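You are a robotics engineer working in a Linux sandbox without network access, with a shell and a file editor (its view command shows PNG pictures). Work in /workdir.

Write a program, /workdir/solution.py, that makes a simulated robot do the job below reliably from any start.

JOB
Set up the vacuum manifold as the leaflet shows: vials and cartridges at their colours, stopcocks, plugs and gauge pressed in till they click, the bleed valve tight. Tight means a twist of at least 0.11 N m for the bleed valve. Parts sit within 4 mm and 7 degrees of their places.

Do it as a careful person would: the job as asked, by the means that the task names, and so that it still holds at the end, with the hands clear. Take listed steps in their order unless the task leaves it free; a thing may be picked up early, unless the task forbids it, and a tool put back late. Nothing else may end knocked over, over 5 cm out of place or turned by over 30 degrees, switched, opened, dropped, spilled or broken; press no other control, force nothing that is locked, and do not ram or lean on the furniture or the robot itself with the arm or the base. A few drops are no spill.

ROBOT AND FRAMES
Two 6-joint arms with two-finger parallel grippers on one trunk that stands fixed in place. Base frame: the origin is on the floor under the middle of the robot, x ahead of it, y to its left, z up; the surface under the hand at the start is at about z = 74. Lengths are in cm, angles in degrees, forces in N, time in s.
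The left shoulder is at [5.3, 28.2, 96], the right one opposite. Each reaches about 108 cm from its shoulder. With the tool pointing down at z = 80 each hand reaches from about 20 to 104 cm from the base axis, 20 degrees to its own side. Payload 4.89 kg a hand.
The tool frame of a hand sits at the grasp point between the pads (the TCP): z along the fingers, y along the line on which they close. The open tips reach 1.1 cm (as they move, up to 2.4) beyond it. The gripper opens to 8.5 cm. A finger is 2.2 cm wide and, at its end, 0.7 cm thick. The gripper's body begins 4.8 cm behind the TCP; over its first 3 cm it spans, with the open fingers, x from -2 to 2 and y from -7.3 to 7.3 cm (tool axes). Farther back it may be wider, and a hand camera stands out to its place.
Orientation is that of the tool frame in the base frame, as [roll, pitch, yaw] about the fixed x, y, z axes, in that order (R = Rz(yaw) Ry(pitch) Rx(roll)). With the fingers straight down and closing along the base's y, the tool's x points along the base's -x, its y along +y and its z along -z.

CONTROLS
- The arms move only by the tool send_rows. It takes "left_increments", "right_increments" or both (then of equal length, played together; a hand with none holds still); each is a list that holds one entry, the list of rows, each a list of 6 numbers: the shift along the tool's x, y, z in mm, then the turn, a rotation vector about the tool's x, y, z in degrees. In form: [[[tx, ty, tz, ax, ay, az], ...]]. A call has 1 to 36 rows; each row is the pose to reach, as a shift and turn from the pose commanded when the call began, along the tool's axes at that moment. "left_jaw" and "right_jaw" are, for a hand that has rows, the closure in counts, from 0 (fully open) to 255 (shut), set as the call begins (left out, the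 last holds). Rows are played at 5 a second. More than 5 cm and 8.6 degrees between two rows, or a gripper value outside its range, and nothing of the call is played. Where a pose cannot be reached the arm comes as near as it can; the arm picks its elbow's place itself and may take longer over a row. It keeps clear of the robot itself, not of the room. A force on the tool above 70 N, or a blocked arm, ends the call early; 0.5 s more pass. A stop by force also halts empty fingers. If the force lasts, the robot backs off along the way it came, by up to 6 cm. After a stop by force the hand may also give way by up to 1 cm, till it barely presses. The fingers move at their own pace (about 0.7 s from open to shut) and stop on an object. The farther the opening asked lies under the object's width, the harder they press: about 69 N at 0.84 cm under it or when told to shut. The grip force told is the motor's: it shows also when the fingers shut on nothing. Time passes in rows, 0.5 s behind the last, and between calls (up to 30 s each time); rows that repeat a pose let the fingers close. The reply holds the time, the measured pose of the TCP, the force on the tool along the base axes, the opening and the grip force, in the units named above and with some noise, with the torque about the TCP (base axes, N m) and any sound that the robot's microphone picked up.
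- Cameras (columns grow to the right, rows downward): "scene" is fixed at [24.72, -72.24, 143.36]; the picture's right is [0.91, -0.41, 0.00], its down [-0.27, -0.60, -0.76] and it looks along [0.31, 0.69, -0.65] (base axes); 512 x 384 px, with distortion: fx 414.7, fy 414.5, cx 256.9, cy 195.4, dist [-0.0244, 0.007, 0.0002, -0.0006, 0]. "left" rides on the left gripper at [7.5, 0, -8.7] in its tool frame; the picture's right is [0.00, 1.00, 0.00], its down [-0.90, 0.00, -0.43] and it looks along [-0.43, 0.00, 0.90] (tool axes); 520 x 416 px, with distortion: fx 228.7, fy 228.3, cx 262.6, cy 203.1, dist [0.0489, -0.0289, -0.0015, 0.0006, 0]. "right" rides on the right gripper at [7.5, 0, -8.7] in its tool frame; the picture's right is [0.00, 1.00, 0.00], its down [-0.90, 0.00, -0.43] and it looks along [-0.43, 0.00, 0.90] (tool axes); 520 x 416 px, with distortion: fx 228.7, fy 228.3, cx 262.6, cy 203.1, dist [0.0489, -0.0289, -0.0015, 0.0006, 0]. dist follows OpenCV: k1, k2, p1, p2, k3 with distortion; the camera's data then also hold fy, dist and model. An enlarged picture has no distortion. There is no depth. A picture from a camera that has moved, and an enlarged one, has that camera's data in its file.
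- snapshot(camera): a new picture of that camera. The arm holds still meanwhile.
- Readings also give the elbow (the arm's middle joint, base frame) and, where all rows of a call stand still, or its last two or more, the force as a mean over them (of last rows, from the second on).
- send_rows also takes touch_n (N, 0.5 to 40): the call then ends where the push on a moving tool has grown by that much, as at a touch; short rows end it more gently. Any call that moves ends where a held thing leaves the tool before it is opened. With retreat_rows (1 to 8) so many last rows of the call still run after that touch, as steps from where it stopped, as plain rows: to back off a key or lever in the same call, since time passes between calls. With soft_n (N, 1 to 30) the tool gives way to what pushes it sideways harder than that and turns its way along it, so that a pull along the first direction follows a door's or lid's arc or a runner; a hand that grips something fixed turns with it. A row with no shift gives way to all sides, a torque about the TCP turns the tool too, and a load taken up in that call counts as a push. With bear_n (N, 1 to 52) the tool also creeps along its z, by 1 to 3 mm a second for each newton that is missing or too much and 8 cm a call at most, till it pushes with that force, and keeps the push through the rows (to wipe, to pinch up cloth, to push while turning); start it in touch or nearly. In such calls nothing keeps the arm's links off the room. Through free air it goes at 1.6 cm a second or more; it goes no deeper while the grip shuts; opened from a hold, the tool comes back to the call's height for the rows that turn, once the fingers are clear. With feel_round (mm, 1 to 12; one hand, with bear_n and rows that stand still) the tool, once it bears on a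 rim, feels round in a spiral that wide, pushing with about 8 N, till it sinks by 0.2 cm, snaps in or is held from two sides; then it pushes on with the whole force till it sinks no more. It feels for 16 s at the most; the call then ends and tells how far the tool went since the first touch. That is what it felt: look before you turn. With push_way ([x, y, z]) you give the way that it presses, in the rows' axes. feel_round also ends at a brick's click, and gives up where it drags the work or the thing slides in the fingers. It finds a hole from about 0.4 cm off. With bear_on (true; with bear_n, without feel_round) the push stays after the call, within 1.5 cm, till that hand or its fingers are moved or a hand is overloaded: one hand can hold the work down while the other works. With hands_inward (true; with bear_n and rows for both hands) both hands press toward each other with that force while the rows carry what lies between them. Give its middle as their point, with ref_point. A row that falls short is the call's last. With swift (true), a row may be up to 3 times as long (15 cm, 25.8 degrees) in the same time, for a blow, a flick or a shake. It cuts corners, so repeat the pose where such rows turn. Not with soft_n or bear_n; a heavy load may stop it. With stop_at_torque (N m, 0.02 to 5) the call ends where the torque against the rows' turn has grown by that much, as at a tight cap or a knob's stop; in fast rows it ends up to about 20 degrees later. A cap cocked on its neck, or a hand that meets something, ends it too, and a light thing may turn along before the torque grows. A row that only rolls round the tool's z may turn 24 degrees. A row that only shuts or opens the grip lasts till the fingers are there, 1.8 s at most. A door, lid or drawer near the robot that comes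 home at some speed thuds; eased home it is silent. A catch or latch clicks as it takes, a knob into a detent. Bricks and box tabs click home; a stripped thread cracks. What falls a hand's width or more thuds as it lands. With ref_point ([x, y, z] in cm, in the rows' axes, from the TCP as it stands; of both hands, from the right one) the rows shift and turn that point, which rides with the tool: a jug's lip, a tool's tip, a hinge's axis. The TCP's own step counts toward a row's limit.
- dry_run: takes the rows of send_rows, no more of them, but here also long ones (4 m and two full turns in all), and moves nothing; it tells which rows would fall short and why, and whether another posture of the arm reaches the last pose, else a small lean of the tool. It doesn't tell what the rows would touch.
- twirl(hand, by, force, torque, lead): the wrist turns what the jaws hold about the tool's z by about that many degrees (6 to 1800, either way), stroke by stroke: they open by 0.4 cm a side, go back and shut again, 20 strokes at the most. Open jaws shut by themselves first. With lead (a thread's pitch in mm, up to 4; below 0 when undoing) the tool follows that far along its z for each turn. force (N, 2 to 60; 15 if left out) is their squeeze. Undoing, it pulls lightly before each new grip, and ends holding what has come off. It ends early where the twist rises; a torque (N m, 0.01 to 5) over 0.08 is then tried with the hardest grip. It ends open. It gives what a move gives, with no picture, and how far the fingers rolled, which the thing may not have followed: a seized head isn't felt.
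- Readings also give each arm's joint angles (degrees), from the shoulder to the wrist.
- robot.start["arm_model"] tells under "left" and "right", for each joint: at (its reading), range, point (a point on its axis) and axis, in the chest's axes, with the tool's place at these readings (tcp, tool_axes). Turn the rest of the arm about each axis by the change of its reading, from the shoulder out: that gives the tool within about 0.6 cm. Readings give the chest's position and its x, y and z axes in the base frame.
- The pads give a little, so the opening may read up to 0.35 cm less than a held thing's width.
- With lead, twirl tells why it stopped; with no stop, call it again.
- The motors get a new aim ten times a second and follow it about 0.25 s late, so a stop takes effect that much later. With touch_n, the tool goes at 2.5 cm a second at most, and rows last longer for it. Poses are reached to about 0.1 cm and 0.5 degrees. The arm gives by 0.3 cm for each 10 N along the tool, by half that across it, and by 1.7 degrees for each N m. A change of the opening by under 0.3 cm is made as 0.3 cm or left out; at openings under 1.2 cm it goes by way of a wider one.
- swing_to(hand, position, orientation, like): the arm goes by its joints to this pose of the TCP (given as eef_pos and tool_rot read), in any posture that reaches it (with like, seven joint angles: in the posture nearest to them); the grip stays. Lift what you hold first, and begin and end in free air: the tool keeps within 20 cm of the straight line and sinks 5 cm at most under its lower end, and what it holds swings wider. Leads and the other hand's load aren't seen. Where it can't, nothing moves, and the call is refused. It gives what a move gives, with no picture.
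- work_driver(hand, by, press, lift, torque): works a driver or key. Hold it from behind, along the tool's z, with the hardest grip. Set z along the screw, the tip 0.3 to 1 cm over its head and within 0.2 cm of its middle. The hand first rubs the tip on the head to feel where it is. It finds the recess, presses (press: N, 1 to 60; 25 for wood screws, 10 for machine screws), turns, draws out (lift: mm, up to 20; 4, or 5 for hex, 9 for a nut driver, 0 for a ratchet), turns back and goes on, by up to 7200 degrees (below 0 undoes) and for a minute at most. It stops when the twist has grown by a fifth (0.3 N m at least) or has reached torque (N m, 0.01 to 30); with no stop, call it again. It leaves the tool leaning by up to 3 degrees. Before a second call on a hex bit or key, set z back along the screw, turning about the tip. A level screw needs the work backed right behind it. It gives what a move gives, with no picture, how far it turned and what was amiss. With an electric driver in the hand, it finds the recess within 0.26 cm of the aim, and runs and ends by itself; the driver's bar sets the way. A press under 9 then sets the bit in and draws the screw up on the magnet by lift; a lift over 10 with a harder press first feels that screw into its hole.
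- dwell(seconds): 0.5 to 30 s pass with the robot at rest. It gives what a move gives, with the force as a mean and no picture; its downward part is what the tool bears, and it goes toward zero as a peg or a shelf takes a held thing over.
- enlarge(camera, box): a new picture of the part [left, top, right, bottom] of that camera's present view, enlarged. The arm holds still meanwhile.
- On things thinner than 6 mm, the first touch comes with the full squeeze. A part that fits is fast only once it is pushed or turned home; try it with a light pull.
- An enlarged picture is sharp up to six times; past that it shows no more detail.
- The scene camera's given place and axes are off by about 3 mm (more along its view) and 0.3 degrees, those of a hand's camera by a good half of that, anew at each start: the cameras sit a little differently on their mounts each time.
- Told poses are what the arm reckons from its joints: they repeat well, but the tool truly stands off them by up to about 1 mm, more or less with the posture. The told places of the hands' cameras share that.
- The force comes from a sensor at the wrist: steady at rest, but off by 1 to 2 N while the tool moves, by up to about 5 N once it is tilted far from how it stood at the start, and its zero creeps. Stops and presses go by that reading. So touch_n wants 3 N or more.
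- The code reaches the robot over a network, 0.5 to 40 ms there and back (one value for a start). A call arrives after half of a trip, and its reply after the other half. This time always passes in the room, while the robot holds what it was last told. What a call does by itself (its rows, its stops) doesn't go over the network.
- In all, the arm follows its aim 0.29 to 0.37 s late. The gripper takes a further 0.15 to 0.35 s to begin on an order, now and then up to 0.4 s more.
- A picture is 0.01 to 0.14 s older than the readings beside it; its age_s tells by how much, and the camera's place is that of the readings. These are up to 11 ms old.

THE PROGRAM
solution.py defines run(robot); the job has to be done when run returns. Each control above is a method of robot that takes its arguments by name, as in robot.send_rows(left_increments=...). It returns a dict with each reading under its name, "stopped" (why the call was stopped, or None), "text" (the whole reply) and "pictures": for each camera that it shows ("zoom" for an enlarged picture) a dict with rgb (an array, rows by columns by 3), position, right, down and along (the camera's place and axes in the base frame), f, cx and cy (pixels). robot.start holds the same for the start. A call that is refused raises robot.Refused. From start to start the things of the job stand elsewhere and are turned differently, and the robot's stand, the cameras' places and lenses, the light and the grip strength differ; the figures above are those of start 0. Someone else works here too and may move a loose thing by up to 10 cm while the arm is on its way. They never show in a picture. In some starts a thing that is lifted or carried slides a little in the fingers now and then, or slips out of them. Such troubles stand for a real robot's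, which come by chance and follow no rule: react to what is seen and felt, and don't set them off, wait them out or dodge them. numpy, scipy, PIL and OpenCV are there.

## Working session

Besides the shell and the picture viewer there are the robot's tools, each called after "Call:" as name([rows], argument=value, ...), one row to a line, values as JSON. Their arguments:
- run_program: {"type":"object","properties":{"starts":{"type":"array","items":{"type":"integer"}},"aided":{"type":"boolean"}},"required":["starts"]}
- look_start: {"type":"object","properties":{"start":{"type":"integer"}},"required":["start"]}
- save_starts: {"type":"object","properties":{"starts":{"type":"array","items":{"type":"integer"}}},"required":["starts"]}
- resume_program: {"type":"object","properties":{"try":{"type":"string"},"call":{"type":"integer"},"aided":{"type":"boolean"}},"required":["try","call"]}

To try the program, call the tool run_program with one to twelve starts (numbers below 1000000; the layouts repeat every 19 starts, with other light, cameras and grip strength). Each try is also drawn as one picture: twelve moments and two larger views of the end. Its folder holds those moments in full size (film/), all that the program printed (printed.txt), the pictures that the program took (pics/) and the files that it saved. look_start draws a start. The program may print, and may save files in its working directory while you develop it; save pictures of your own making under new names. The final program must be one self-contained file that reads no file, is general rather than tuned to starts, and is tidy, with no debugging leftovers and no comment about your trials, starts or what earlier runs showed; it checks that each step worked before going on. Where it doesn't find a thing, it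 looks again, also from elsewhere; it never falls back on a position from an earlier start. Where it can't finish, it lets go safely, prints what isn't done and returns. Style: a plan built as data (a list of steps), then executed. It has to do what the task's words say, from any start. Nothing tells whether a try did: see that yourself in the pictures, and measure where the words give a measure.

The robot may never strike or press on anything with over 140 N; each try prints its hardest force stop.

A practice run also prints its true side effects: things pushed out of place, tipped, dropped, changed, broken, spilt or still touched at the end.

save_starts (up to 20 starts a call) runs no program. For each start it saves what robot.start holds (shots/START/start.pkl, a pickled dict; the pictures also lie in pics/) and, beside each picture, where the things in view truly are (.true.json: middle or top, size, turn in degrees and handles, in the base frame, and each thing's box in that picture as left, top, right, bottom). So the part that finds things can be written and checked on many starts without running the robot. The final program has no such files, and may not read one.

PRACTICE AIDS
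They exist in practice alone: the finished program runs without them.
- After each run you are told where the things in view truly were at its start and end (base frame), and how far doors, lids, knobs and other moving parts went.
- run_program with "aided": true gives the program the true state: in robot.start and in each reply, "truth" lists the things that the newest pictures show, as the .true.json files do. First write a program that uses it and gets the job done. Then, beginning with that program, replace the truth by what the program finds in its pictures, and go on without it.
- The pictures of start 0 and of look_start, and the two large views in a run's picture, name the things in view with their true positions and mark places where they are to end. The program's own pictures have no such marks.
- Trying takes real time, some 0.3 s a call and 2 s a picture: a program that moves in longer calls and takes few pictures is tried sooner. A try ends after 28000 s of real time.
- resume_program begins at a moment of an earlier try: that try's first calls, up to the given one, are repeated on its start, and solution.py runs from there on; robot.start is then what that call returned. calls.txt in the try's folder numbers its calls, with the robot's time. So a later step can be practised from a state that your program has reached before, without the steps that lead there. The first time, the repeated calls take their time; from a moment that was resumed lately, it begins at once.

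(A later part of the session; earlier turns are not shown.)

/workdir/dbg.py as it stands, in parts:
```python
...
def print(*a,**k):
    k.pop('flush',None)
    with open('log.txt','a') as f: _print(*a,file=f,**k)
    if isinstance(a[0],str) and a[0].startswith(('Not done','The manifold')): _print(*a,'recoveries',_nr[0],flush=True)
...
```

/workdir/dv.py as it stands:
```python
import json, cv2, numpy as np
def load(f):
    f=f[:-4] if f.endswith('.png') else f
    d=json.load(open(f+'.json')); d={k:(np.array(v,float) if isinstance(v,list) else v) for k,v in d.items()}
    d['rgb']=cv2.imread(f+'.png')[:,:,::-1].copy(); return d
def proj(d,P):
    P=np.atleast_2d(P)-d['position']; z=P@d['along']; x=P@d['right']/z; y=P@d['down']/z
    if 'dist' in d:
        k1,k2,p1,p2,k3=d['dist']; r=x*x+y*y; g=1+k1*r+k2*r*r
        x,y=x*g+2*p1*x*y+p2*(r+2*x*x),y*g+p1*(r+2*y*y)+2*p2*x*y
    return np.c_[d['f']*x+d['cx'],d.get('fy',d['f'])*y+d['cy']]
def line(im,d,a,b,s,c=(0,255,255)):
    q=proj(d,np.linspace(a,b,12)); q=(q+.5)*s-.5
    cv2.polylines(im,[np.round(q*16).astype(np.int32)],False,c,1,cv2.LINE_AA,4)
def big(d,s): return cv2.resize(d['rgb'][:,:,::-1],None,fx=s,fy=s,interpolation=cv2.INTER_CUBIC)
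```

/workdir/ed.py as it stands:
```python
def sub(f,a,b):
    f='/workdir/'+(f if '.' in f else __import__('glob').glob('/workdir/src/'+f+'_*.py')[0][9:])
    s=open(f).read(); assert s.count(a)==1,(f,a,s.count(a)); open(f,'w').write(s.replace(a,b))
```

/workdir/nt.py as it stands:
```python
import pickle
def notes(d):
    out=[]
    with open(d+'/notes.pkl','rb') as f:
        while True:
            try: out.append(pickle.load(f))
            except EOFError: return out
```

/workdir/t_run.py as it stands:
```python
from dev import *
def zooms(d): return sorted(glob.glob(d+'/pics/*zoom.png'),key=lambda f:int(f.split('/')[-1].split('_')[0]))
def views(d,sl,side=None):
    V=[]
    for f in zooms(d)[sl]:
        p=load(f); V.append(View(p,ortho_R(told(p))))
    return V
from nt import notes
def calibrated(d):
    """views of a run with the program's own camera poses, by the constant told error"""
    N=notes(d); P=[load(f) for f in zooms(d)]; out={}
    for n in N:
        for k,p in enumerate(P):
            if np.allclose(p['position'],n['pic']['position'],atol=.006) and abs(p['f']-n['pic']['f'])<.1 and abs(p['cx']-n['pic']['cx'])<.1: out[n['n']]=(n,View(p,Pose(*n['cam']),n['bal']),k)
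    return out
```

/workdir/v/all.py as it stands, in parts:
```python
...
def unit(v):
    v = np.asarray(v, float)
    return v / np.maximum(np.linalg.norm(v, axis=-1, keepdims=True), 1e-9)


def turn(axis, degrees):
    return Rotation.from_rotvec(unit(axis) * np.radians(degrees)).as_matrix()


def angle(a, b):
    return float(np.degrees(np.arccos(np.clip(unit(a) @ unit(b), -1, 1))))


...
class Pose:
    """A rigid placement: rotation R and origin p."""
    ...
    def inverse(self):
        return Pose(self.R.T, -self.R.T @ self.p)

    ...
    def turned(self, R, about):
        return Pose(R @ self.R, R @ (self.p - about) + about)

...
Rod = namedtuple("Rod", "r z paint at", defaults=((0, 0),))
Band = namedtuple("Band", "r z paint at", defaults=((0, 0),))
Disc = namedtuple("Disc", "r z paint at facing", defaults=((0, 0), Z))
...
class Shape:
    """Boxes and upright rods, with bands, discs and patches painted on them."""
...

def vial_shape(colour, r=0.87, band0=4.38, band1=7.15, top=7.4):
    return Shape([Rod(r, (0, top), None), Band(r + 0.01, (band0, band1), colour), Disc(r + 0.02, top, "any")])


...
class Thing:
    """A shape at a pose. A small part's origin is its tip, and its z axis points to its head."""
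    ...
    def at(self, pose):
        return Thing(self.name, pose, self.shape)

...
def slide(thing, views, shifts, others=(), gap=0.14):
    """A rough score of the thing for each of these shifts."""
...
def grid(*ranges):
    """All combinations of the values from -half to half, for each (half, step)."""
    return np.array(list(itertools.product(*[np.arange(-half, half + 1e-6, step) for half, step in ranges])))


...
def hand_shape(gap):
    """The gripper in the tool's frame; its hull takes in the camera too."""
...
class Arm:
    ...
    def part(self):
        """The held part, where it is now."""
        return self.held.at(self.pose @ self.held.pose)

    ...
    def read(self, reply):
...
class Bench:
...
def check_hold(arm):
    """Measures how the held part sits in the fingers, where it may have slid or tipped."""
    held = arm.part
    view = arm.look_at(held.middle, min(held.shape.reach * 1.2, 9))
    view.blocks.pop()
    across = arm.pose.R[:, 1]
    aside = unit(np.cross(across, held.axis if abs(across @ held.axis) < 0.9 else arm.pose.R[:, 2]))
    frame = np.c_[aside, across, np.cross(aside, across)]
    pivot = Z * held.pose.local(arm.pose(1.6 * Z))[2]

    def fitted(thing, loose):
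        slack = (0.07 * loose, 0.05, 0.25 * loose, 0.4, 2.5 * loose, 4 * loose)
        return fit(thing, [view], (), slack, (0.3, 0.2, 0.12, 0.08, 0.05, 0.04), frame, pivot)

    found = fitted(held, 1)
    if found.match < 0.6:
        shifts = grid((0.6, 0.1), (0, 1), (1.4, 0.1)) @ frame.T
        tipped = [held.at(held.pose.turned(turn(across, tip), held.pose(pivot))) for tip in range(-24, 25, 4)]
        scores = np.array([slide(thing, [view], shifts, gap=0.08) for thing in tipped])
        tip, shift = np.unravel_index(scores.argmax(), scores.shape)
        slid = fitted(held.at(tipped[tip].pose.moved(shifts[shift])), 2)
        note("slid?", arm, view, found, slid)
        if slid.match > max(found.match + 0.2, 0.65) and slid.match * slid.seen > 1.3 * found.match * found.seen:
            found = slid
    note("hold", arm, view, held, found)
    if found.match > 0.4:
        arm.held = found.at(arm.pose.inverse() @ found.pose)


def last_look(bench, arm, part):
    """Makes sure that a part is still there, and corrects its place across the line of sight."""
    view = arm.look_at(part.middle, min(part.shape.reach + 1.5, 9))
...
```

```bash
cd /workdir && cat > st.py <<'E'
import glob,re,collections,numpy as np
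M=collections.defaultdict(list); big=[]; land=collections.defaultdict(list)
for f in sorted(glob.glob('runs/0*/log.txt')):
    if int(f[5:8])<16: continue
    L=open(f).read().split('\n'); cur=None
    for i,l in enumerate(L):
        m=re.match(r' \[(\d+)\] (\S+) (.*?) m([\d.]+) tip shift \[(.*?)\] turn \[(.*?)\](?: err \[(.*?)\])?',l)
        if m:
            kind=m[3].split()[-1]; M[m[2],kind].append(float(m[4]))
            sh=np.array(m[5].split(),float); err=np.array(m[7].split(),float) if m[7] else None
            if m[2]=='hold' and (np.linalg.norm(sh)>.45 or float(m[4])<.45 or err is None or np.linalg.norm(err)>.3): big.append(f[5:-8]+l[:150]+('\n        '+L[i-1][:150] if 'slid?' in L[i-1] else ''))
        if l.startswith('  > '):
            cur=[]; land[(re.match(r'  > \w+ (.*?) \[',l)[1].split()[-1],'SEAT' in l)].append(cur)
        if l.strip().startswith('touch') and cur is not None: cur.append(float(l.split()[1]))
for k,v in sorted(M.items()): print(k,len(v),np.percentile(v,[0,2,10,50,100]).round(2))
print('\n'.join(big))
for k,v in sorted(land.items()):
    v=[x for x in v if x]; print(k,len(v),'first',np.percentile([x[0] for x in v],[0,5,50,95,100]).round(2),[x[:6] for x in v if len(x)>1])
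E
python3 st.py
```

```text
('aim', 'carrier') 108 [0.47 0.48 0.53 0.66 0.8 ]
('aim', 'lid') 229 [0.06 0.13 0.66 0.8  0.92]
('aim', 'rack') 4 [0.62 0.63 0.65 0.73 0.8 ]
('aim', 'tank') 69 [0.47 0.47 0.56 0.67 0.97]
('confirm', 'carrier') 35 [0.66 0.69 0.71 0.75 0.8 ]
('confirm', 'cartridge') 84 [0.53 0.55 0.58 0.64 0.72]
('confirm', 'gauge') 34 [0.53 0.55 0.62 0.72 0.77]
('confirm', 'lid') 27 [0.8  0.8  0.82 0.85 0.89]
('confirm', 'plug') 46 [0.8  0.81 0.83 0.86 0.89]
('confirm', 'stopcock') 163 [0.54 0.59 0.63 0.67 0.76]
('confirm', 'valve') 43 [0.81 0.84 0.87 0.91 0.96]
('confirm', 'vial') 108 [0.52 0.55 0.59 0.73 0.85]
('hold', 'carrier') 36 [0.63 0.64 0.68 0.76 0.83]
('hold', 'cartridge') 88 [0.19 0.48 0.53 0.64 0.84]
('hold', 'gauge') 42 [0.49 0.53 0.64 0.77 0.88]
('hold', 'lid') 32 [0.46 0.47 0.59 0.76 0.84]
('hold', 'plug') 77 [0.3  0.65 0.71 0.89 0.97]
('hold', 'stopcock') 145 [0.16 0.32 0.58 0.75 0.92]
('hold', 'valve') 41 [0.53 0.63 0.7  0.92 0.97]
('hold', 'vial') 130 [0.52 0.61 0.69 0.85 1.  ]
('last', 'carrier') 61 [0.03 0.18 0.37 0.83 0.88]
('last', 'cartridge') 87 [0.62 0.76 0.8  0.86 0.91]
('last', 'gauge') 49 [0.48 0.49 0.53 0.68 0.86]
('last', 'lid') 39 [0.72 0.74 0.77 0.85 0.89]
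('last', 'plug') 75 [0.02 0.53 0.67 0.81 0.9 ]
('last', 'stopcock') 232 [0.08 0.55 0.68 0.84 0.97]
('last', 'valve') 60 [0.64 0.68 0.75 0.94 0.97]
('last', 'vial') 147 [0.49 0.55 0.62 0.77 0.97]
('slid?', 'cartridge') 31 [0.32 0.34 0.4  0.49 0.79]
('slid?', 'gauge') 2 [0.48 0.48 0.49 0.54 0.61]
('slid?', 'lid') 5 [0.34 0.34 0.36 0.56 0.75]
('slid?', 'plug') 1 [0.45 0.45 0.45 0.45 0.45]
('slid?', 'stopcock') 17 [0.35 0.35 0.37 0.47 0.69]
('slid?', 'valve') 1 [0.64 0.64 0.64 0.64 0.64]
('slid?', 'vial') 3 [0.29 0.29 0.31 0.41 0.68]
016_start13 [2] hold valve m0.66 tip shift [ 0.05  0.02 -0.13] turn [0.1 3.2 0.1] 
016_start13 [8] hold gauge m0.64 tip shift [-0.01 -0.01 -0.02] turn [-0.  -0.1 -0. ] 
016_start2 [2] hold valve m0.93 tip shift [0.01 0.   0.14] turn [-0.  -0.5  0. ] 
016_start2 [6] hold gauge m0.62 tip shift [-0.1   0.06 -0.14] turn [ 0.3 -0.8  0. ] 
016_start2 [8] hold gauge m0.65 tip shift [0.12 0.01 0.16] turn [ 0.1  4.  -0. ] 
016_start2 [62] hold stopcock m0.52 tip shift [0.06 0.05 0.02] turn [-1.   1.1  0.8] err [ 0.27 -0.34 -0.02] tilt 1/7 yaw 163/167
         [61] slid? stopcock m0.37 tip shift [ 0.9  -0.04 -0.84] turn [ 3.3  3.9 -2.4] err [ 0.25 -0.68  1.2 ] tilt 5/7 yaw 167/167
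016_start2 [65] hold stopcock m0.40 tip shift [-0.15 -0.01  0.1 ] turn [0.  0.4 0. ] err [0.29 0.27 0.91] tilt 96/66 yaw -41/-83
         [64] slid? stopcock m0.57 tip shift [ 1.07 -0.01  1.69] turn [-0.8 26.3  0.3] err [0.65 0.59 0.01] tilt 70/66 yaw -51/-83
016_start4 [2] hold valve m0.96 tip shift [ 0.01  0.01 -0.03] turn [-0.   0.1 -0. ] 
016_start4 [6] hold gauge m0.64 tip shift [-0.17  0.01 -0.06] turn [-0.   1.8 -0.1] 
016_start4 [8] hold gauge m0.61 tip shift [ 0.14 -0.04 -0.13] turn [-0.1  0.5  0. ] 
016_start6 [2] hold valve m0.94 tip shift [-0.    0.   -0.01] turn [ 0.  -0.2  0. ] 
017_start17 [2] hold valve m0.92 tip shift [-0.   -0.   -0.03] turn [-0.   0.1  0. ] 
017_start17 [6] hold gauge m0.72 tip shift [-0.15 -0.   -0.05] turn [ 0.  -3.2  0.1] 
017_start17 [40] hold plug m0.30 tip shift [-0.02  0.01 -0.01] turn [-0.  0.  0.] err [ 0.06 -0.    0.15] tilt 90/58
         [39] slid? plug m0.45 tip shift [-0.1   0.    0.62] turn [ -0.6 -19.2  -0. ] err [-0.05  0.04  0.04] tilt 70/58
017_start17 [42] hold plug m0.65 tip shift [ 0.04 -0.    0.08] turn [ 0.   0.5 -0. ] err [ 0.34 -0.09 -0.14] tilt 0/15
017_start17 [44] hold plug m0.70 tip shift [ 0.02 -0.   -0.  ] turn [ 0.   0.3 -0. ] err [ 0.35  0.01 -0.11] tilt 0/15
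017_start21 [2] hold valve m0.95 tip shift [-0.01  0.   -0.05] turn [ 0.  -0.1  0. ] 
017_start21 [6] hold gauge m0.65 tip shift [ 0.1   0.04 -0.23] turn [ 0.6 -3.5  0.4] 
017_start21 [8] hold gauge m0.64 tip shift [ 0.12 -0.02  0.07] turn [-0.   2.4 -0. ] 
017_start21 [71] hold blue cartridge m0.72 tip shift [ 1.34 -0.18  0.78] turn [ 0.7  7.8 -8.1] err [0.05 0.07 0.15] tilt 8/9
         [70] slid? blue cartridge m0.72 tip shift [ 1.18 -0.18  0.84] turn [ 0.6  6.4 -8.2] err [0.05 0.07 0.15] tilt 8/9
017_start25 [2] hold valve m0.97 tip shift [ 0.01  0.01 -0.03] turn [ 0.   0.1 -0. ] 
018_start25 [2] hold valve m0.97 tip shift [ 0.02  0.01 -0.03] turn [-0.   0.1 -0. ] 
018_start25 [7] hold gauge m0.54 tip shift [ 0.04 -0.   -0.12] turn [-0.  -1.7 -0. ] 
         [6] slid? gauge m0.61 tip shift [ 0.11  0.01 -0.11] turn [0.  1.5 0. ] 
018_start25 [9] hold gauge m0.86 tip shift [ 0.06  0.   -0.02] turn [ 0.  -0.1  0. ] 
018_start5 [2] hold valve m0.97 tip shift [ 0.02  0.01 -0.01] turn [-0.   0.2  0. ] 
018_start5 [6] hold gauge m0.78 tip shift [ 0.03  0.01 -0.01] turn [ 0.  -0.3  0. ] 
018_start7 [2] hold valve m0.94 tip shift [-0.    0.   -0.01] turn [ 0.  -0.1  0. ] 
018_start7 [6] hold gauge m0.77 tip shift [ 0.05 -0.02 -0.08] turn [ 0.  -0.1 -0. ] 
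018_start7 [65] hold stopcock m0.33 tip shift [ 0.09 -0.    0.06] turn [-0.  0. -0.] err [-0.02 -0.06  0.54] tilt 91/91 yaw 0/-84
         [64] slid? stopcock m0.39 tip shift [-0.49 -0.13  0.46] turn [  5.5 -21.4   2.4] err [-0.07 -0.06  0.71] tilt 70/91 yaw -6/-84
018_start8 [2] hold valve m0.91 tip shift [ 0.01 -0.02  0.02] turn [ 0.  -0.1  0. ] 
018_start8 [6] hold gauge m0.79 tip shift [ 0.04  0.   -0.05] turn [-0.1 -0.3  0. ] 
018_start9 [2] hold valve m0.96 tip shift [-0.01 -0.   -0.  ] turn [ 0.  -0.5  0. ] 
018_start9 [6] hold gauge m0.88 tip shift [ 0.04  0.   -0.11] turn [ 0.   0.1 -0. ] 
019_start11 [3] hold valve m0.70 tip shift [ 0.01  0.02 -0.  ] turn [-0.  -0.2 -0. ] 
019_start11 [6] hold valve m0.70 tip shift [ 0.05 -0.01 -0.04] turn [-0.  -1.5 -0. ] 
019_start11 [8] hold valve m0.80 tip shift [ 0.06  0.   -0.08] turn [-0.  -0.4  0. ] 
019_start11 [15] hold gauge m0.77 tip shift [ 0.21  0.02 -0.24] turn [0.  0.2 0. ] 
019_start16 [3] hold valve m0.89 tip shift [-0.02  0.   -0.06] turn [ 1.6 -0.8 -0.8] 
019_start16 [5] hold valve m0.79 tip shift [0.   0.   0.02] turn [ 0.  -0.3 -0. ] 
019_start16 [13] hold gauge m0.49 tip shift [ 0.02 -0.02 -0.17] turn [-0.1 -1.8 -0.1] 
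         [12] slid? gauge m0.48 tip shift [-0.35 -0.05  0.15] turn [1.  4.5 2.2] 
019_start16 [15] hold gauge m0.82 tip shift [ 0.   -0.01 -0.01] turn [-0.   0.6  0. ] 
020_start10 [3] hold valve m0.88 tip shift [ 0.02  0.   -0.05] turn [0.  0.5 0. ] 
020_start10 [5] hold valve m0.86 tip shift [ 0.04 -0.02 -0.04] turn [ 0.  -0.4 -0. ] 
020_start10 [12] hold gauge m0.83 tip shift [ 0.04  0.01 -0.02] turn [ 0.   2.6 -0. ] 
020_start11 [4] hold gauge m0.71 tip shift [-0.07 -0.01 -0.18] turn [-0.   1.4  0. ] 
020_start11 [6] hold gauge m0.79 tip shift [ 0.36 -0.01 -0.09] turn [-0.2  4.3  0.1] 
020_start15 [3] hold valve m0.84 tip shift [-0.02  0.01 -0.02] turn [-0.  -1.1 -0. ] 
020_start15 [5] hold valve m0.84 tip shift [ 0.03 -0.   -0.03] turn [ 0.  -0.2 -0. ] 
020_start15 [12] hold gauge m0.65 tip shift [ 0.17  0.04 -0.15] turn [0.4 3.9 0.2] 
020_start18 [3] hold valve m0.77 tip shift [ 0.17 -0.03 -0.  ] turn [-0.1  3.7 -0.2] 
020_start18 [10] hold gauge m0.68 tip shift [ 0.17 -0.01 -0.07] turn [ 0.  -0.2  0. ] 
020_start18 [12] hold gauge m0.85 tip shift [ 0.38 -0.01  0.12] turn [-0.1  5.4  0.1] 
021_start8 [3] hold carrier m0.66 tip shift [ 0.01 -0.01  0.09] turn [-0.   0.2 -0.2] err [-0.29  0.01  0.18] tilt 40/36
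022_start20 [2] hold valve m0.94 tip shift [ 0.01 -0.02 -0.01] turn [ 0.   0.1 -0. ] 
022_start20 [6] hold gauge m0.82 tip shift [ 0.07 -0.01 -0.1 ] turn [ 0.   0.3 -0. ] 
022_start48 [2] hold valve m0.95 tip shift [ 0.   -0.01  0.02] turn [ 0.  -0.3  0. ] 
022_start48 [6] hold gauge m0.81 tip shift [ 0.05 -0.02 -0.11] turn [ 0.1 -0.3 -0. ] 
022_start49 [2] hold valve m0.96 tip shift [-0.01  0.01  0.01] turn [-0.  -0.4  0. ] 
022_start49 [6] hold gauge m0.87 tip shift [ 0.07  0.01 -0.14] turn [-0.  0.  0.] 
022_start53 [2] hold valve m0.94 tip shift [ 0.   -0.   -0.02] turn [-0.   0.1  0. ] 
022_start53 [6] hold gauge m0.81 tip shift [ 0.08 -0.02 -0.11] turn [ 0.   0.4 -0. ] 
022_start54 [2] hold valve m0.90 tip shift [ 0.    0.01 -0.03] turn [-0.  0.  0.] 
022_start54 [6] hold gauge m0.73 tip shift [ 0.04  0.03 -0.05] turn [-0. -0.  0.] 
022_start54 [21] hold yellow vial m0.98 tip shift [-0.04 -0.01  0.04] turn [-0.   0.6 -0. ] 
022_start55 [2] hold valve m0.92 tip shift [ 0.01 -0.    0.03] turn [-0.   0.2  0. ] 
022_start55 [6] hold gauge m0.80 tip shift [ 0.08 -0.01 -0.11] turn [-0. -0.  0.] 
022_start56 [2] hold valve m0.89 tip shift [-0.02  0.    0.01] turn [-0.  -0.6 -0. ] 
022_start56 [6] hold gauge m0.80 tip shift [ 0.05 -0.02 -0.08] turn [ 0.  -0.1 -0. ] 
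022_start56 [69] hold blue cartridge m0.44 tip shift [ 0.06 -0.02 -0.19] turn [-0.  -0.6 -0.1] err [-0.09 -0.03  0.03] tilt 0/3
         [68] slid? blue cartridge m0.45 tip shift [-0.74  0.03 -0.65] turn [ 0.7 -7.7 -1.4] err [0.31 0.22 0.18] tilt 8/3
023_start20 [2] hold valve m0.96 tip shift [-0.01  0.01 -0.03] turn [ 0.  0. -0.] 
023_start20 [6] hold gauge m0.82 tip shift [ 0.06 -0.02 -0.07] turn [ 0.   0.2 -0. ] 
023_start20 [53] hold stopcock m0.16 tip shift [-0.01 -0.    0.16] turn [ 0.   0.  -0.8] err [-0.99 -0.35  0.15] tilt 90/84 yaw -45/-133
         [52] slid? stopcock m0.36 tip shift [0.35 0.05 0.67] turn [-1.1 11.3 11.8] err [-1.02 -0.44 -0.49] tilt 92/84 yaw -54/-133
023_start20 [62] hold stopcock m0.27 tip shift [ 0.03  0.   -0.21] turn [ 0.  -0.  -1.3] err [-0.57 -1.05  0.14] tilt 91/80 yaw -44/-80
         [61] slid? stopcock m0.35 tip shift [-0.26 -0.    0.33] turn [ 0.2  4.2 -2.8] err [-0.42 -1.18 -0.34] tilt 92/80 yaw -41/-80
023_start53 [2] hold valve m0.96 tip shift [ 0.03  0.01 -0.  ] turn [-0.   0.2 -0. ] 
023_start53 [6] hold gauge m0.77 tip shift [ 0.05 -0.02 -0.1 ] turn [ 0.  -0.6  0. ] 
023_start54 [2] hold valve m0.91 tip shift [ 0. -0.  0.] turn [-0.  -0.3 -0. ] 
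023_start54 [6] hold gauge m0.72 tip shift [ 0.04 -0.01 -0.07] turn [ 0. -0. -0.] 
023_start54 [64] hold stopcock m0.21 tip shift [-0.04  0.   -0.31] turn [ 0.   0.  -0.1] err [ 0.09 -1.02  0.34] tilt 90/78 yaw 0/33
         [63] slid? stopcock m0.40 tip shift [-0.08  0.    0.32] turn [-0.4 10.4  4.2] err [-0.21 -1.04  0.12] tilt 89/78 yaw -4/33
025_start100 [2] hold valve m0.95 tip shift [ 0.03 -0.01  0.01] turn [0.  0.2 0. ] 
025_start100 [6] hold gauge m0.74 tip shift [ 0.06  0.01 -0.08] turn [-0.   0.1  0. ] 
025_start106 [4] hold valve m0.53 tip shift [-0.03  0.02  0.15] turn [ 0.  -0.1  1. ] 
         [3] slid? valve m0.64 tip shift [ 0.4   0.07 -0.82] turn [-0.5  9.6  3.3] 
025_start106 [6] hold valve m0.84 tip shift [ 0.04  0.   -0.04] turn [-0.  -0.2 -0. ] 
025_start106 [12] hold gauge m0.75 tip shift [ 0.05 -0.   -0.06] turn [ 0.   0.3 -0. ] 
025_start107 [2] hold valve m0.91 tip shift [0.01 0.   0.01] turn [-0. -0.  0.] 
025_start107 [7] hold gauge m0.69 tip shift [0.01 0.   0.06] turn [-0.  -1.6  0.1] 
025_start107 [9] hold gauge m0.81 tip shift [ 0.34 -0.   -0.04] turn [-0.   3.6  0. ] 
025_start107 [87] hold red cartridge m0.19 tip shift [-0.06 -0.01  0.04] turn [ 0.  -0.5  0. ] err [ 0.01 -0.17  1.09] tilt 1/3
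         [86] slid? red cartridge m0.59 tip shift [0.51 0.03 0.74] turn [-0.1  2.3  1.2] err [-0.07  0.19  0.35] tilt 2/3
025_start107 [90] hold red cartridge m0.79 tip shift [ 1.61 -0.01  0.87] turn [ 0.  12.5 -0.3] err [0.05 0.1  0.1 ] tilt 13/13
         [89] slid? red cartridge m0.79 tip shift [ 1.44 -0.04  0.96] turn [ 0.1 11.  -0.5] err [0.05 0.1  0.1 ] tilt 13/13
025_start108 [2] hold valve m0.65 tip shift [ 0.1   0.04 -0.02] turn [0.1 2.  0.1] 
025_start108 [8] hold gauge m0.81 tip shift [ 0.1  -0.   -0.12] turn [-0.   0.3  0. ] 
025_start109 [2] hold valve m0.92 tip shift [-0.01  0.    0.01] turn [-0.  -0.5 -0. ] 
025_start109 [6] hold gauge m0.78 tip shift [ 0.14  0.01 -0.27] turn [-0.  -0.6  0. ] 
025_start110 [2] hold valve m0.93 tip shift [0.   0.01 0.01] turn [-0.  -0.3 -0. ] 
025_start110 [6] hold gauge m0.78 tip shift [ 0.07  0.   -0.15] turn [ 0.   0.1 -0. ] 
025_start111 [2] hold valve m0.96 tip shift [0.02 0.   0.02] turn [-0.   0.3  0. ] 
025_start111 [6] hold gauge m0.72 tip shift [ 0.03  0.01 -0.  ] turn [-0.  -0.3  0. ] 
025_start112 [2] hold valve m0.92 tip shift [0.04 0.01 0.  ] turn [-0.   0.6 -0. ] 
025_start112 [6] hold gauge m0.77 tip shift [ 0.14  0.01 -0.1 ] turn [-0.   1.3  0. ] 
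('carrier', False) 1 first [0.05 0.05 0.05 0.05 0.05] []
('carrier', True) 35 first [-0.02  0.    0.04  0.1   0.11] []
('cartridge', False) 2 first [-0.11 -0.1  -0.01  0.08  0.09] []
('cartridge', True) 85 first [-0.08 -0.04  0.06  0.79  2.17] [[0.64, -0.14], [2.17, 2.13, 2.13, 2.13, 2.12, 2.1]]
('gauge', False) 8 first [0.   0.   0.1  0.24 0.28] []
('gauge', True) 34 first [1.18 1.2  1.38 1.51 1.58] [[1.58, 1.6, 1.3], [1.38, 1.41, 1.4, 1.16], [1.45, 1.45, 1.45, 1.46, 1.44, 1.21]]
('lid', True) 27 first [-0.08 -0.04  0.09  0.73  0.84] [[0.72, 0.94, 0.81, 0.78]]
('plug', False) 18 first [-0.03 -0.01  0.02  0.15  0.21] []
('plug', True) 48 first [0.71 0.74 0.84 0.97 1.3 ] [[1.3, 1.31, 1.3, 1.29, 1.29, 1.06]]
('stopcock', False) 52 first [-0.03 -0.01  0.05  0.15  0.2 ] []
('stopcock', True) 91 first [0.58 1.17 1.35 1.92 2.05] [[1.92, 1.9, 1.87, 1.89, 1.87, 1.86]]
('valve', False) 6 first [-0.02 -0.01  0.06  0.08  0.09] []
('valve', True) 35 first [0.43 0.44 0.49 0.6  0.72] []
('vial', False) 22 first [0.04 0.05 0.11 1.11 3.14] []
('vial', True) 108 first [-0.39 -0.33 -0.12 -0.06  3.41] [[3.41, -0.25]]
```

```bash
cd /workdir && for f in runs/02[2-5]_*/log.txt; do grep -B4 -A3 -H "fingers missed\|met something\|no longer" $f | grep -v "RECOVER\|^--\|Step" | sed 's/runs.//;s/.log.txt//' | cut -c1-175; done | grep -v "start111\|start106" | head -70
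```

```text
022_start20- [53] last stopcock m0.93 tip shift [ 0.07 -0.01  0.02] turn [ 0.1  0.  -0.3] err [-0.04 -0.04 -0.03] tilt 91/90 yaw -88/-178
022_start20-   t1114 r [ 69.08 -23.91  76.18] F [ 1.6 -0.8  0.7] gap 5.85/0N | stopped in row 8 (right hand): TOUCH
022_start20-    table -0.36 tcp [ 69.08 -23.91  76.18] L [ 4.4 -4.2  0.1] gap 5.85/0
022_start20-    grip tcp [ 69.1  -23.87  76.64] L [ 3.8 -6.   5.3] gap 2.67/69
022_start20:  the fingers missed the stopcock
022_start20-   plan 6s
022_start20-  > right stopcock [ 70.03 -42.85  75.24] tilt 96 -> REST [ 55.66 -10.34  74.91] c2.5 slant 95 handtilt 25>12 ex2
022_start20- [54] last stopcock m0.67 tip shift [-0.14 -0.   -0.05] turn [ 0.5  0.  -1.3] err [ 0.02 -0.04  0.13] tilt 96/90 yaw -168/99
022_start20-    grip tcp [ 72.03 -42.5   77.04] L [3.1 0.4 1.9] gap 2.61/69
022_start20:  the fingers missed the stopcock
022_start20-  > right stopcock [ 70.02 -22.84  74.61] tilt 90 -> REST [ 55.66 -10.34  74.64] c2.5 slant 90 handtilt 0>0 ex1
022_start20- [55] last stopcock m0.94 tip shift [-0.02 -0.02 -0.01] turn [ 0.1  0.  -0.2] err [-0.06 -0.03  0.02] tilt 90/90 yaw -80/-170
022_start20-    table -0.34 tcp [ 68.84 -24.21  76.31] L [ 2.6 -2.9  3.1] gap 3.48/0
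022_start20-    grip tcp [ 68.84 -24.22  76.42] L [ 2.3 -2.5  2.4] gap 1.71/69
022_start20:  the fingers missed the stopcock
022_start20-  > right stopcock [ 69.91 -22.85  74.55] tilt 90 -> REST [ 55.66 -10.34  74.64] c2.5 slant 90 handtilt 0>0 ex1
022_start20- [56] last stopcock m0.93 tip shift [-0.05 -0.03 -0.04] turn [ 0.   0.  -0.1] err [-0.05 -0.01 -0.01] tilt 90/90 yaw -98/172
022_start49- [35] last plug m0.83 tip shift [ 0.01 -0.01  0.01] turn [ 0.  0. -0.] err [0.05 0.05 0.06] tilt 90/90
022_start49-   t912 r [ 47.74 -39.68  76.62] F [-0.1 -0.3  1.5] gap 2.72/0N | stopped in row 8 (right hand): TOUCH
022_start49-    table -0.25 tcp [ 47.74 -39.68  76.62] L [0.7 0.3 0.7] gap 2.72/0
022_start49-    grip tcp [ 47.77 -39.67  76.71] L [ 0.   0.7 -0.7] gap 0.00/49
022_start49:  the fingers missed the plug
022_start49-  > right plug [ 46.96 -45.1   74.7 ] tilt 90 -> SEAT c0.6 slant 42 handtilt 48>41 ex1
022_start49- [36] last plug m0.86 tip shift [-0.01  0.03 -0.01] turn [ 0.1 -0.  -0.2] err [ 0.06  0.03 -0.01] tilt 90/90
022_start55-     off [0.04 0.   0.26] tilt 2.0 yaw 0.0
022_start55-  > left carrier [48.35 41.54 78.31] tilt 0 -> SEAT c0.1 slant 0 handtilt 0>0 ex1
022_start55- [9] last carrier m0.14 tip shift [ 0.02 -0.12  0.01] turn [ 0.1 -0.  -0. ] 
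022_start55:  the carrier is no longer where it was
022_start55-  > left carrier [46.93 35.34 78.31] tilt 0 -> SEAT c0.1 slant 0 handtilt 0>0 ex1
022_start55- [10] last carrier m0.84 tip shift [0.02 0.05 0.02] turn [-0.1  0.2 -0. ] err [ 0.01 -0.03 -0.02] tilt 0/0
023_start54- [39] last stopcock m0.92 tip shift [-0.02  0.02 -0.01] turn [ 0. -0.  0.] err [ 0.02 -0.08  0.  ] tilt 90/90 yaw 53/-37
023_start54-   t852 r [ 44.4  -43.16  76.51] F [ 1.  -0.5  1.7] gap 3.24/0N | stopped in row 6 (right hand): TOUCH
023_start54-    table -0.26 tcp [ 44.4  -43.16  76.51] L [ 1.3  0.5 -0.1] gap 3.24/0
023_start54-    grip tcp [ 44.4  -43.18  76.63] L [ 1.4  0.8 -0.7] gap 0.00/64
023_start54:  the fingers missed the stopcock
023_start54-  > right stopcock [ 37.43 -48.3   74.57] tilt 90 -> SEAT c0.9 slant 42 handtilt 48>42 ex1
023_start54- [40] last stopcock m0.93 tip shift [-0.04 -0.02 -0.02] turn [ 0.1  0.  -0.1] err [ 0.06 -0.03 -0.05] tilt 90/90 yaw 67/-23
025_start107-  > right gauge [ 85.86 -39.72  76.33] tilt 0 -> SEAT c0.1 slant 0 handtilt 0>0 ex1
025_start107- [5] last gauge m0.69 tip shift [-0.02 -0.   -0.01] turn [-0.   0.   0.1] 
025_start107-    grip tcp [ 85.91 -39.7   79.01] L [ 0.  -0.2  0.5] gap 0.00/59
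025_start107:  the fingers missed the gauge
025_start107-  > right gauge [ 91.66 -39.31  76.14] tilt 180 -> REST [ 81.   -18.87  76.06] c2.9 slant 130 handtilt 50>40 ex1
025_start107- [6] last gauge m0.64 tip shift [-0.03  0.04 -0.  ] turn [-0.  -0.1  0.1] 
025_start108-   plan 32s
025_start108-  > right stopcock [44.66 -6.14 74.66] tilt 90 -> SEAT c2.7 slant 42 handtilt 48>42 ex1
025_start108- [66] last stopcock m0.92 tip shift [-0.03 -0.05 -0.01] turn [ 0.  -0.  -0.1] err [-0.02  0.11  0.05] tilt 90/90 yaw -139/131
025_start108-    grip tcp [42.84 -3.97 76.98] L [ 0.7 -1.5  1.2] gap 1.29/76
025_start108:  the fingers missed the stopcock
025_start108-   plan 28s
025_start108-  > right stopcock [44.68 -6.39 74.63] tilt 90 -> SEAT c2.6 slant 54 handtilt 36>54 ex1
025_start112-  > left lid [52.71  6.08 76.19] tilt 0 -> SEAT c0.1 slant 0 handtilt 0>0 ex1
025_start112- [28] last lid m0.87 tip shift [0.02 0.02 0.06] turn [-0.1  0.1  0. ] err [ 0.    0.   -0.08] tilt 0/0
025_start112-    grip tcp [52.73  6.13 78.67] L [ 0.2 -0.3 -0.2] gap 0.00/38
025_start112:  the fingers missed the lid
025_start112-  > left lid [50.99 12.15 76.18] tilt 0 -> SEAT c0.0 slant 0 handtilt 0>0 ex1
025_start112- [29] last lid m0.86 tip shift [0.02 0.02 0.03] turn [-0.   0.2  0. ] err [-0.02 -0.03 -0.06] tilt 0/0
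```

```bash
cd /workdir && cat > e.py <<'E'
from ed import sub
sub('a','''def vial_shape(colour, r=0.87, band0=4.38, band1=7.15, top=7.4):
    return Shape([Rod(r, (0, top), None), Band(r + 0.01, (band0, band1), colour), Disc(r + 0.02, top, "any")])''',
'''def vial_shape(colour, r=0.87, band0=4.38, band1=7.15, top=7.4):
    return Shape([Rod(r, (0, band0), "any"), Rod(r, (band0, top), None), Band(r + 0.01, (band0, band1), colour),
                  Disc(r + 0.02, top, "any")])''')
sub('h','''    """Measures how the held part sits in the fingers, where it may have slid or tipped."""''','''    """Measures how the held part sits in the fingers, where it may have slid or tipped; tells whether it is seen there."""''')
sub('h','''    found = fitted(held, 1)
    if found.match < 0.6:
        shifts = grid((0.6, 0.1), (0, 1), (1.4, 0.1)) @ frame.T
        tipped = [held.at(held.pose.turned(turn(across, tip), held.pose(pivot))) for tip in range(-24, 25, 4)]
        scores = np.array([slide(thing, [view], shifts, gap=0.08) for thing in tipped])
        tip, shift = np.unravel_index(scores.argmax(), scores.shape)
        slid = fitted(held.at(tipped[tip].pose.moved(shifts[shift])), 2)
        note("slid?", arm, view, found, slid)
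        if slid.match > max(found.match + 0.2, 0.65) and slid.match * slid.seen > 1.3 * found.match * found.seen:
            found = slid
    note("hold", arm, view, held, found)
    if found.match > 0.4:
        arm.held = found.at(arm.pose.inverse() @ found.pose)
''','''    found = fitted(held, 1)
    if found.match < 0.6:
        down = unit(across * across[2] - Z)
        moved = [held.at(held.pose.turned(turn(across, tip), held.pose(pivot)).moved(down * sunk))
                 for tip in range(-32, 33, 4) for sunk in np.arange(-0.9, 1.9, 0.3)]
        shifts = grid((0.2, 0.1), (0.1, 0.1), (0.1, 0.1)) @ frame.T
        scores = np.array([slide(thing, [view], shifts, gap=0.08) for thing in moved])
        likely = [held.at(moved[k].pose.moved(shifts[scores[k].argmax()])) for k in np.argsort(-scores.max(1))[:4]]
        slid = max((fitted(thing, 2) for thing in likely), key=lambda thing: thing.score)
        note("slid?", arm, view, found, slid)
        if slid.match > max(found.match + 0.2, 0.5) and slid.match * slid.seen > 1.3 * found.match * found.seen:
            found = slid
    note("hold", arm, view, held, found)
    if found.match > 0.4:
        arm.held = found.at(arm.pose.inverse() @ found.pose)
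    return found.match > 0.4
''')
E
python3 e.py; cat > t_hold.py <<'E'
from t_run import *
out=[]
def note(tag,arm,view,a,b): out.append((tag,a,b))
import dev; dev.note=note
class A:
    def look_at(self,*a): self.view.blocks=[Thing('hand',self.pose,hand_shape(round(self.gap,1))),None]; return self.view
for d in sys.argv[1:]:
    N=notes(d); todo=[n['n']+1 for n in N if n['tag']=='slid?']
    if not todo: continue
    C=calibrated(d)
    for k in todo:
        n,view,_=C[k]; a=A(); a.view=view; a.pose=Pose(*n['tool']); a.gap=n['gap']; a.part=Thing(n['a'][0],Pose(*n['a'][1:])); out.clear(); t0=time.time()
        check_hold(a); tr=[t for t in n['truth'] if np.linalg.norm(a.part.middle-t['centre'])<2 and a.part.kind in t['name']]
        if out[0][0]!='slid?' : continue
        f,s=out[0][1:]; e=lambda t:'%.2f e%.2f t%.0f'%(t.match,np.linalg.norm(t.middle-tr[0]['centre']) if tr else -1,angle(t.axis,Z))
        if out[1][2] is s or f.match<.45 or s.match>f.match+.1: print(d[5:],k,a.part.name,'found',e(f),'slid',e(s),'true tilt',tr and tr[0]['tilt'],'TAKEN' if out[1][2] is s else '','%.0fs'%(time.time()-t0),flush=True)
E
OMP_NUM_THREADS=1 python3 t_hold.py runs/01[6-9]_* runs/02[0-35]_*
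```

```text
016_start13 39 lid found 0.56 e0.10 t1 slid 0.67 e0.07 t0 true tilt 1  0s
016_start2 32 lid found 0.50 e0.07 t1 slid 0.75 e0.08 t1 true tilt 1 TAKEN 0s
016_start2 62 stopcock found 0.52 e0.44 t1 slid 0.64 e0.49 t7 true tilt 7  0s
016_start2 65 stopcock found 0.40 e0.99 t96 slid 0.78 e0.29 t72 true tilt 66 TAKEN 0s
017_start17 40 plug found 0.30 e0.16 t90 slid 0.49 e0.98 t122 true tilt 58  0s
017_start21 33 lid found 0.46 e0.26 t1 slid 0.59 e0.30 t2 true tilt 1  0s
017_start21 71 blue cartridge found 0.23 e1.33 t2 slid 0.71 e0.13 t9 true tilt 9 TAKEN 0s
018_start7 31 lid found 0.47 e0.09 t1 slid 0.57 e0.30 t2 true tilt 1  0s
018_start7 65 stopcock found 0.33 e0.54 t91 slid 0.35 e1.30 t103 true tilt 91  0s
022_start56 69 blue cartridge found 0.44 e0.10 t0 slid 0.44 e0.40 t8 true tilt 3  0s
023_start20 53 stopcock found 0.16 e1.06 t90 slid 0.24 e1.35 t90 true tilt 84  0s
023_start20 62 stopcock found 0.27 e1.20 t91 slid 0.32 e1.22 t92 true tilt 80  0s
023_start54 64 stopcock found 0.21 e1.07 t90 slid 0.49 e0.99 t89 true tilt 78  0s
025_start106 4 valve found 0.53 e-1.00 t90 slid 0.79 e-1.00 t94 true tilt [] TAKEN 0s
025_start107 87 red cartridge found 0.19 e1.10 t1 slid 0.58 e0.30 t3 true tilt 3 TAKEN 0s
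025_start107 90 red cartridge found 0.18 e1.40 t2 slid 0.79 e0.15 t13 true tilt 13 TAKEN 0s
025_start109 63 stopcock found 0.58 e0.11 t0 slid 0.69 e0.25 t8 true tilt 0  0s
```

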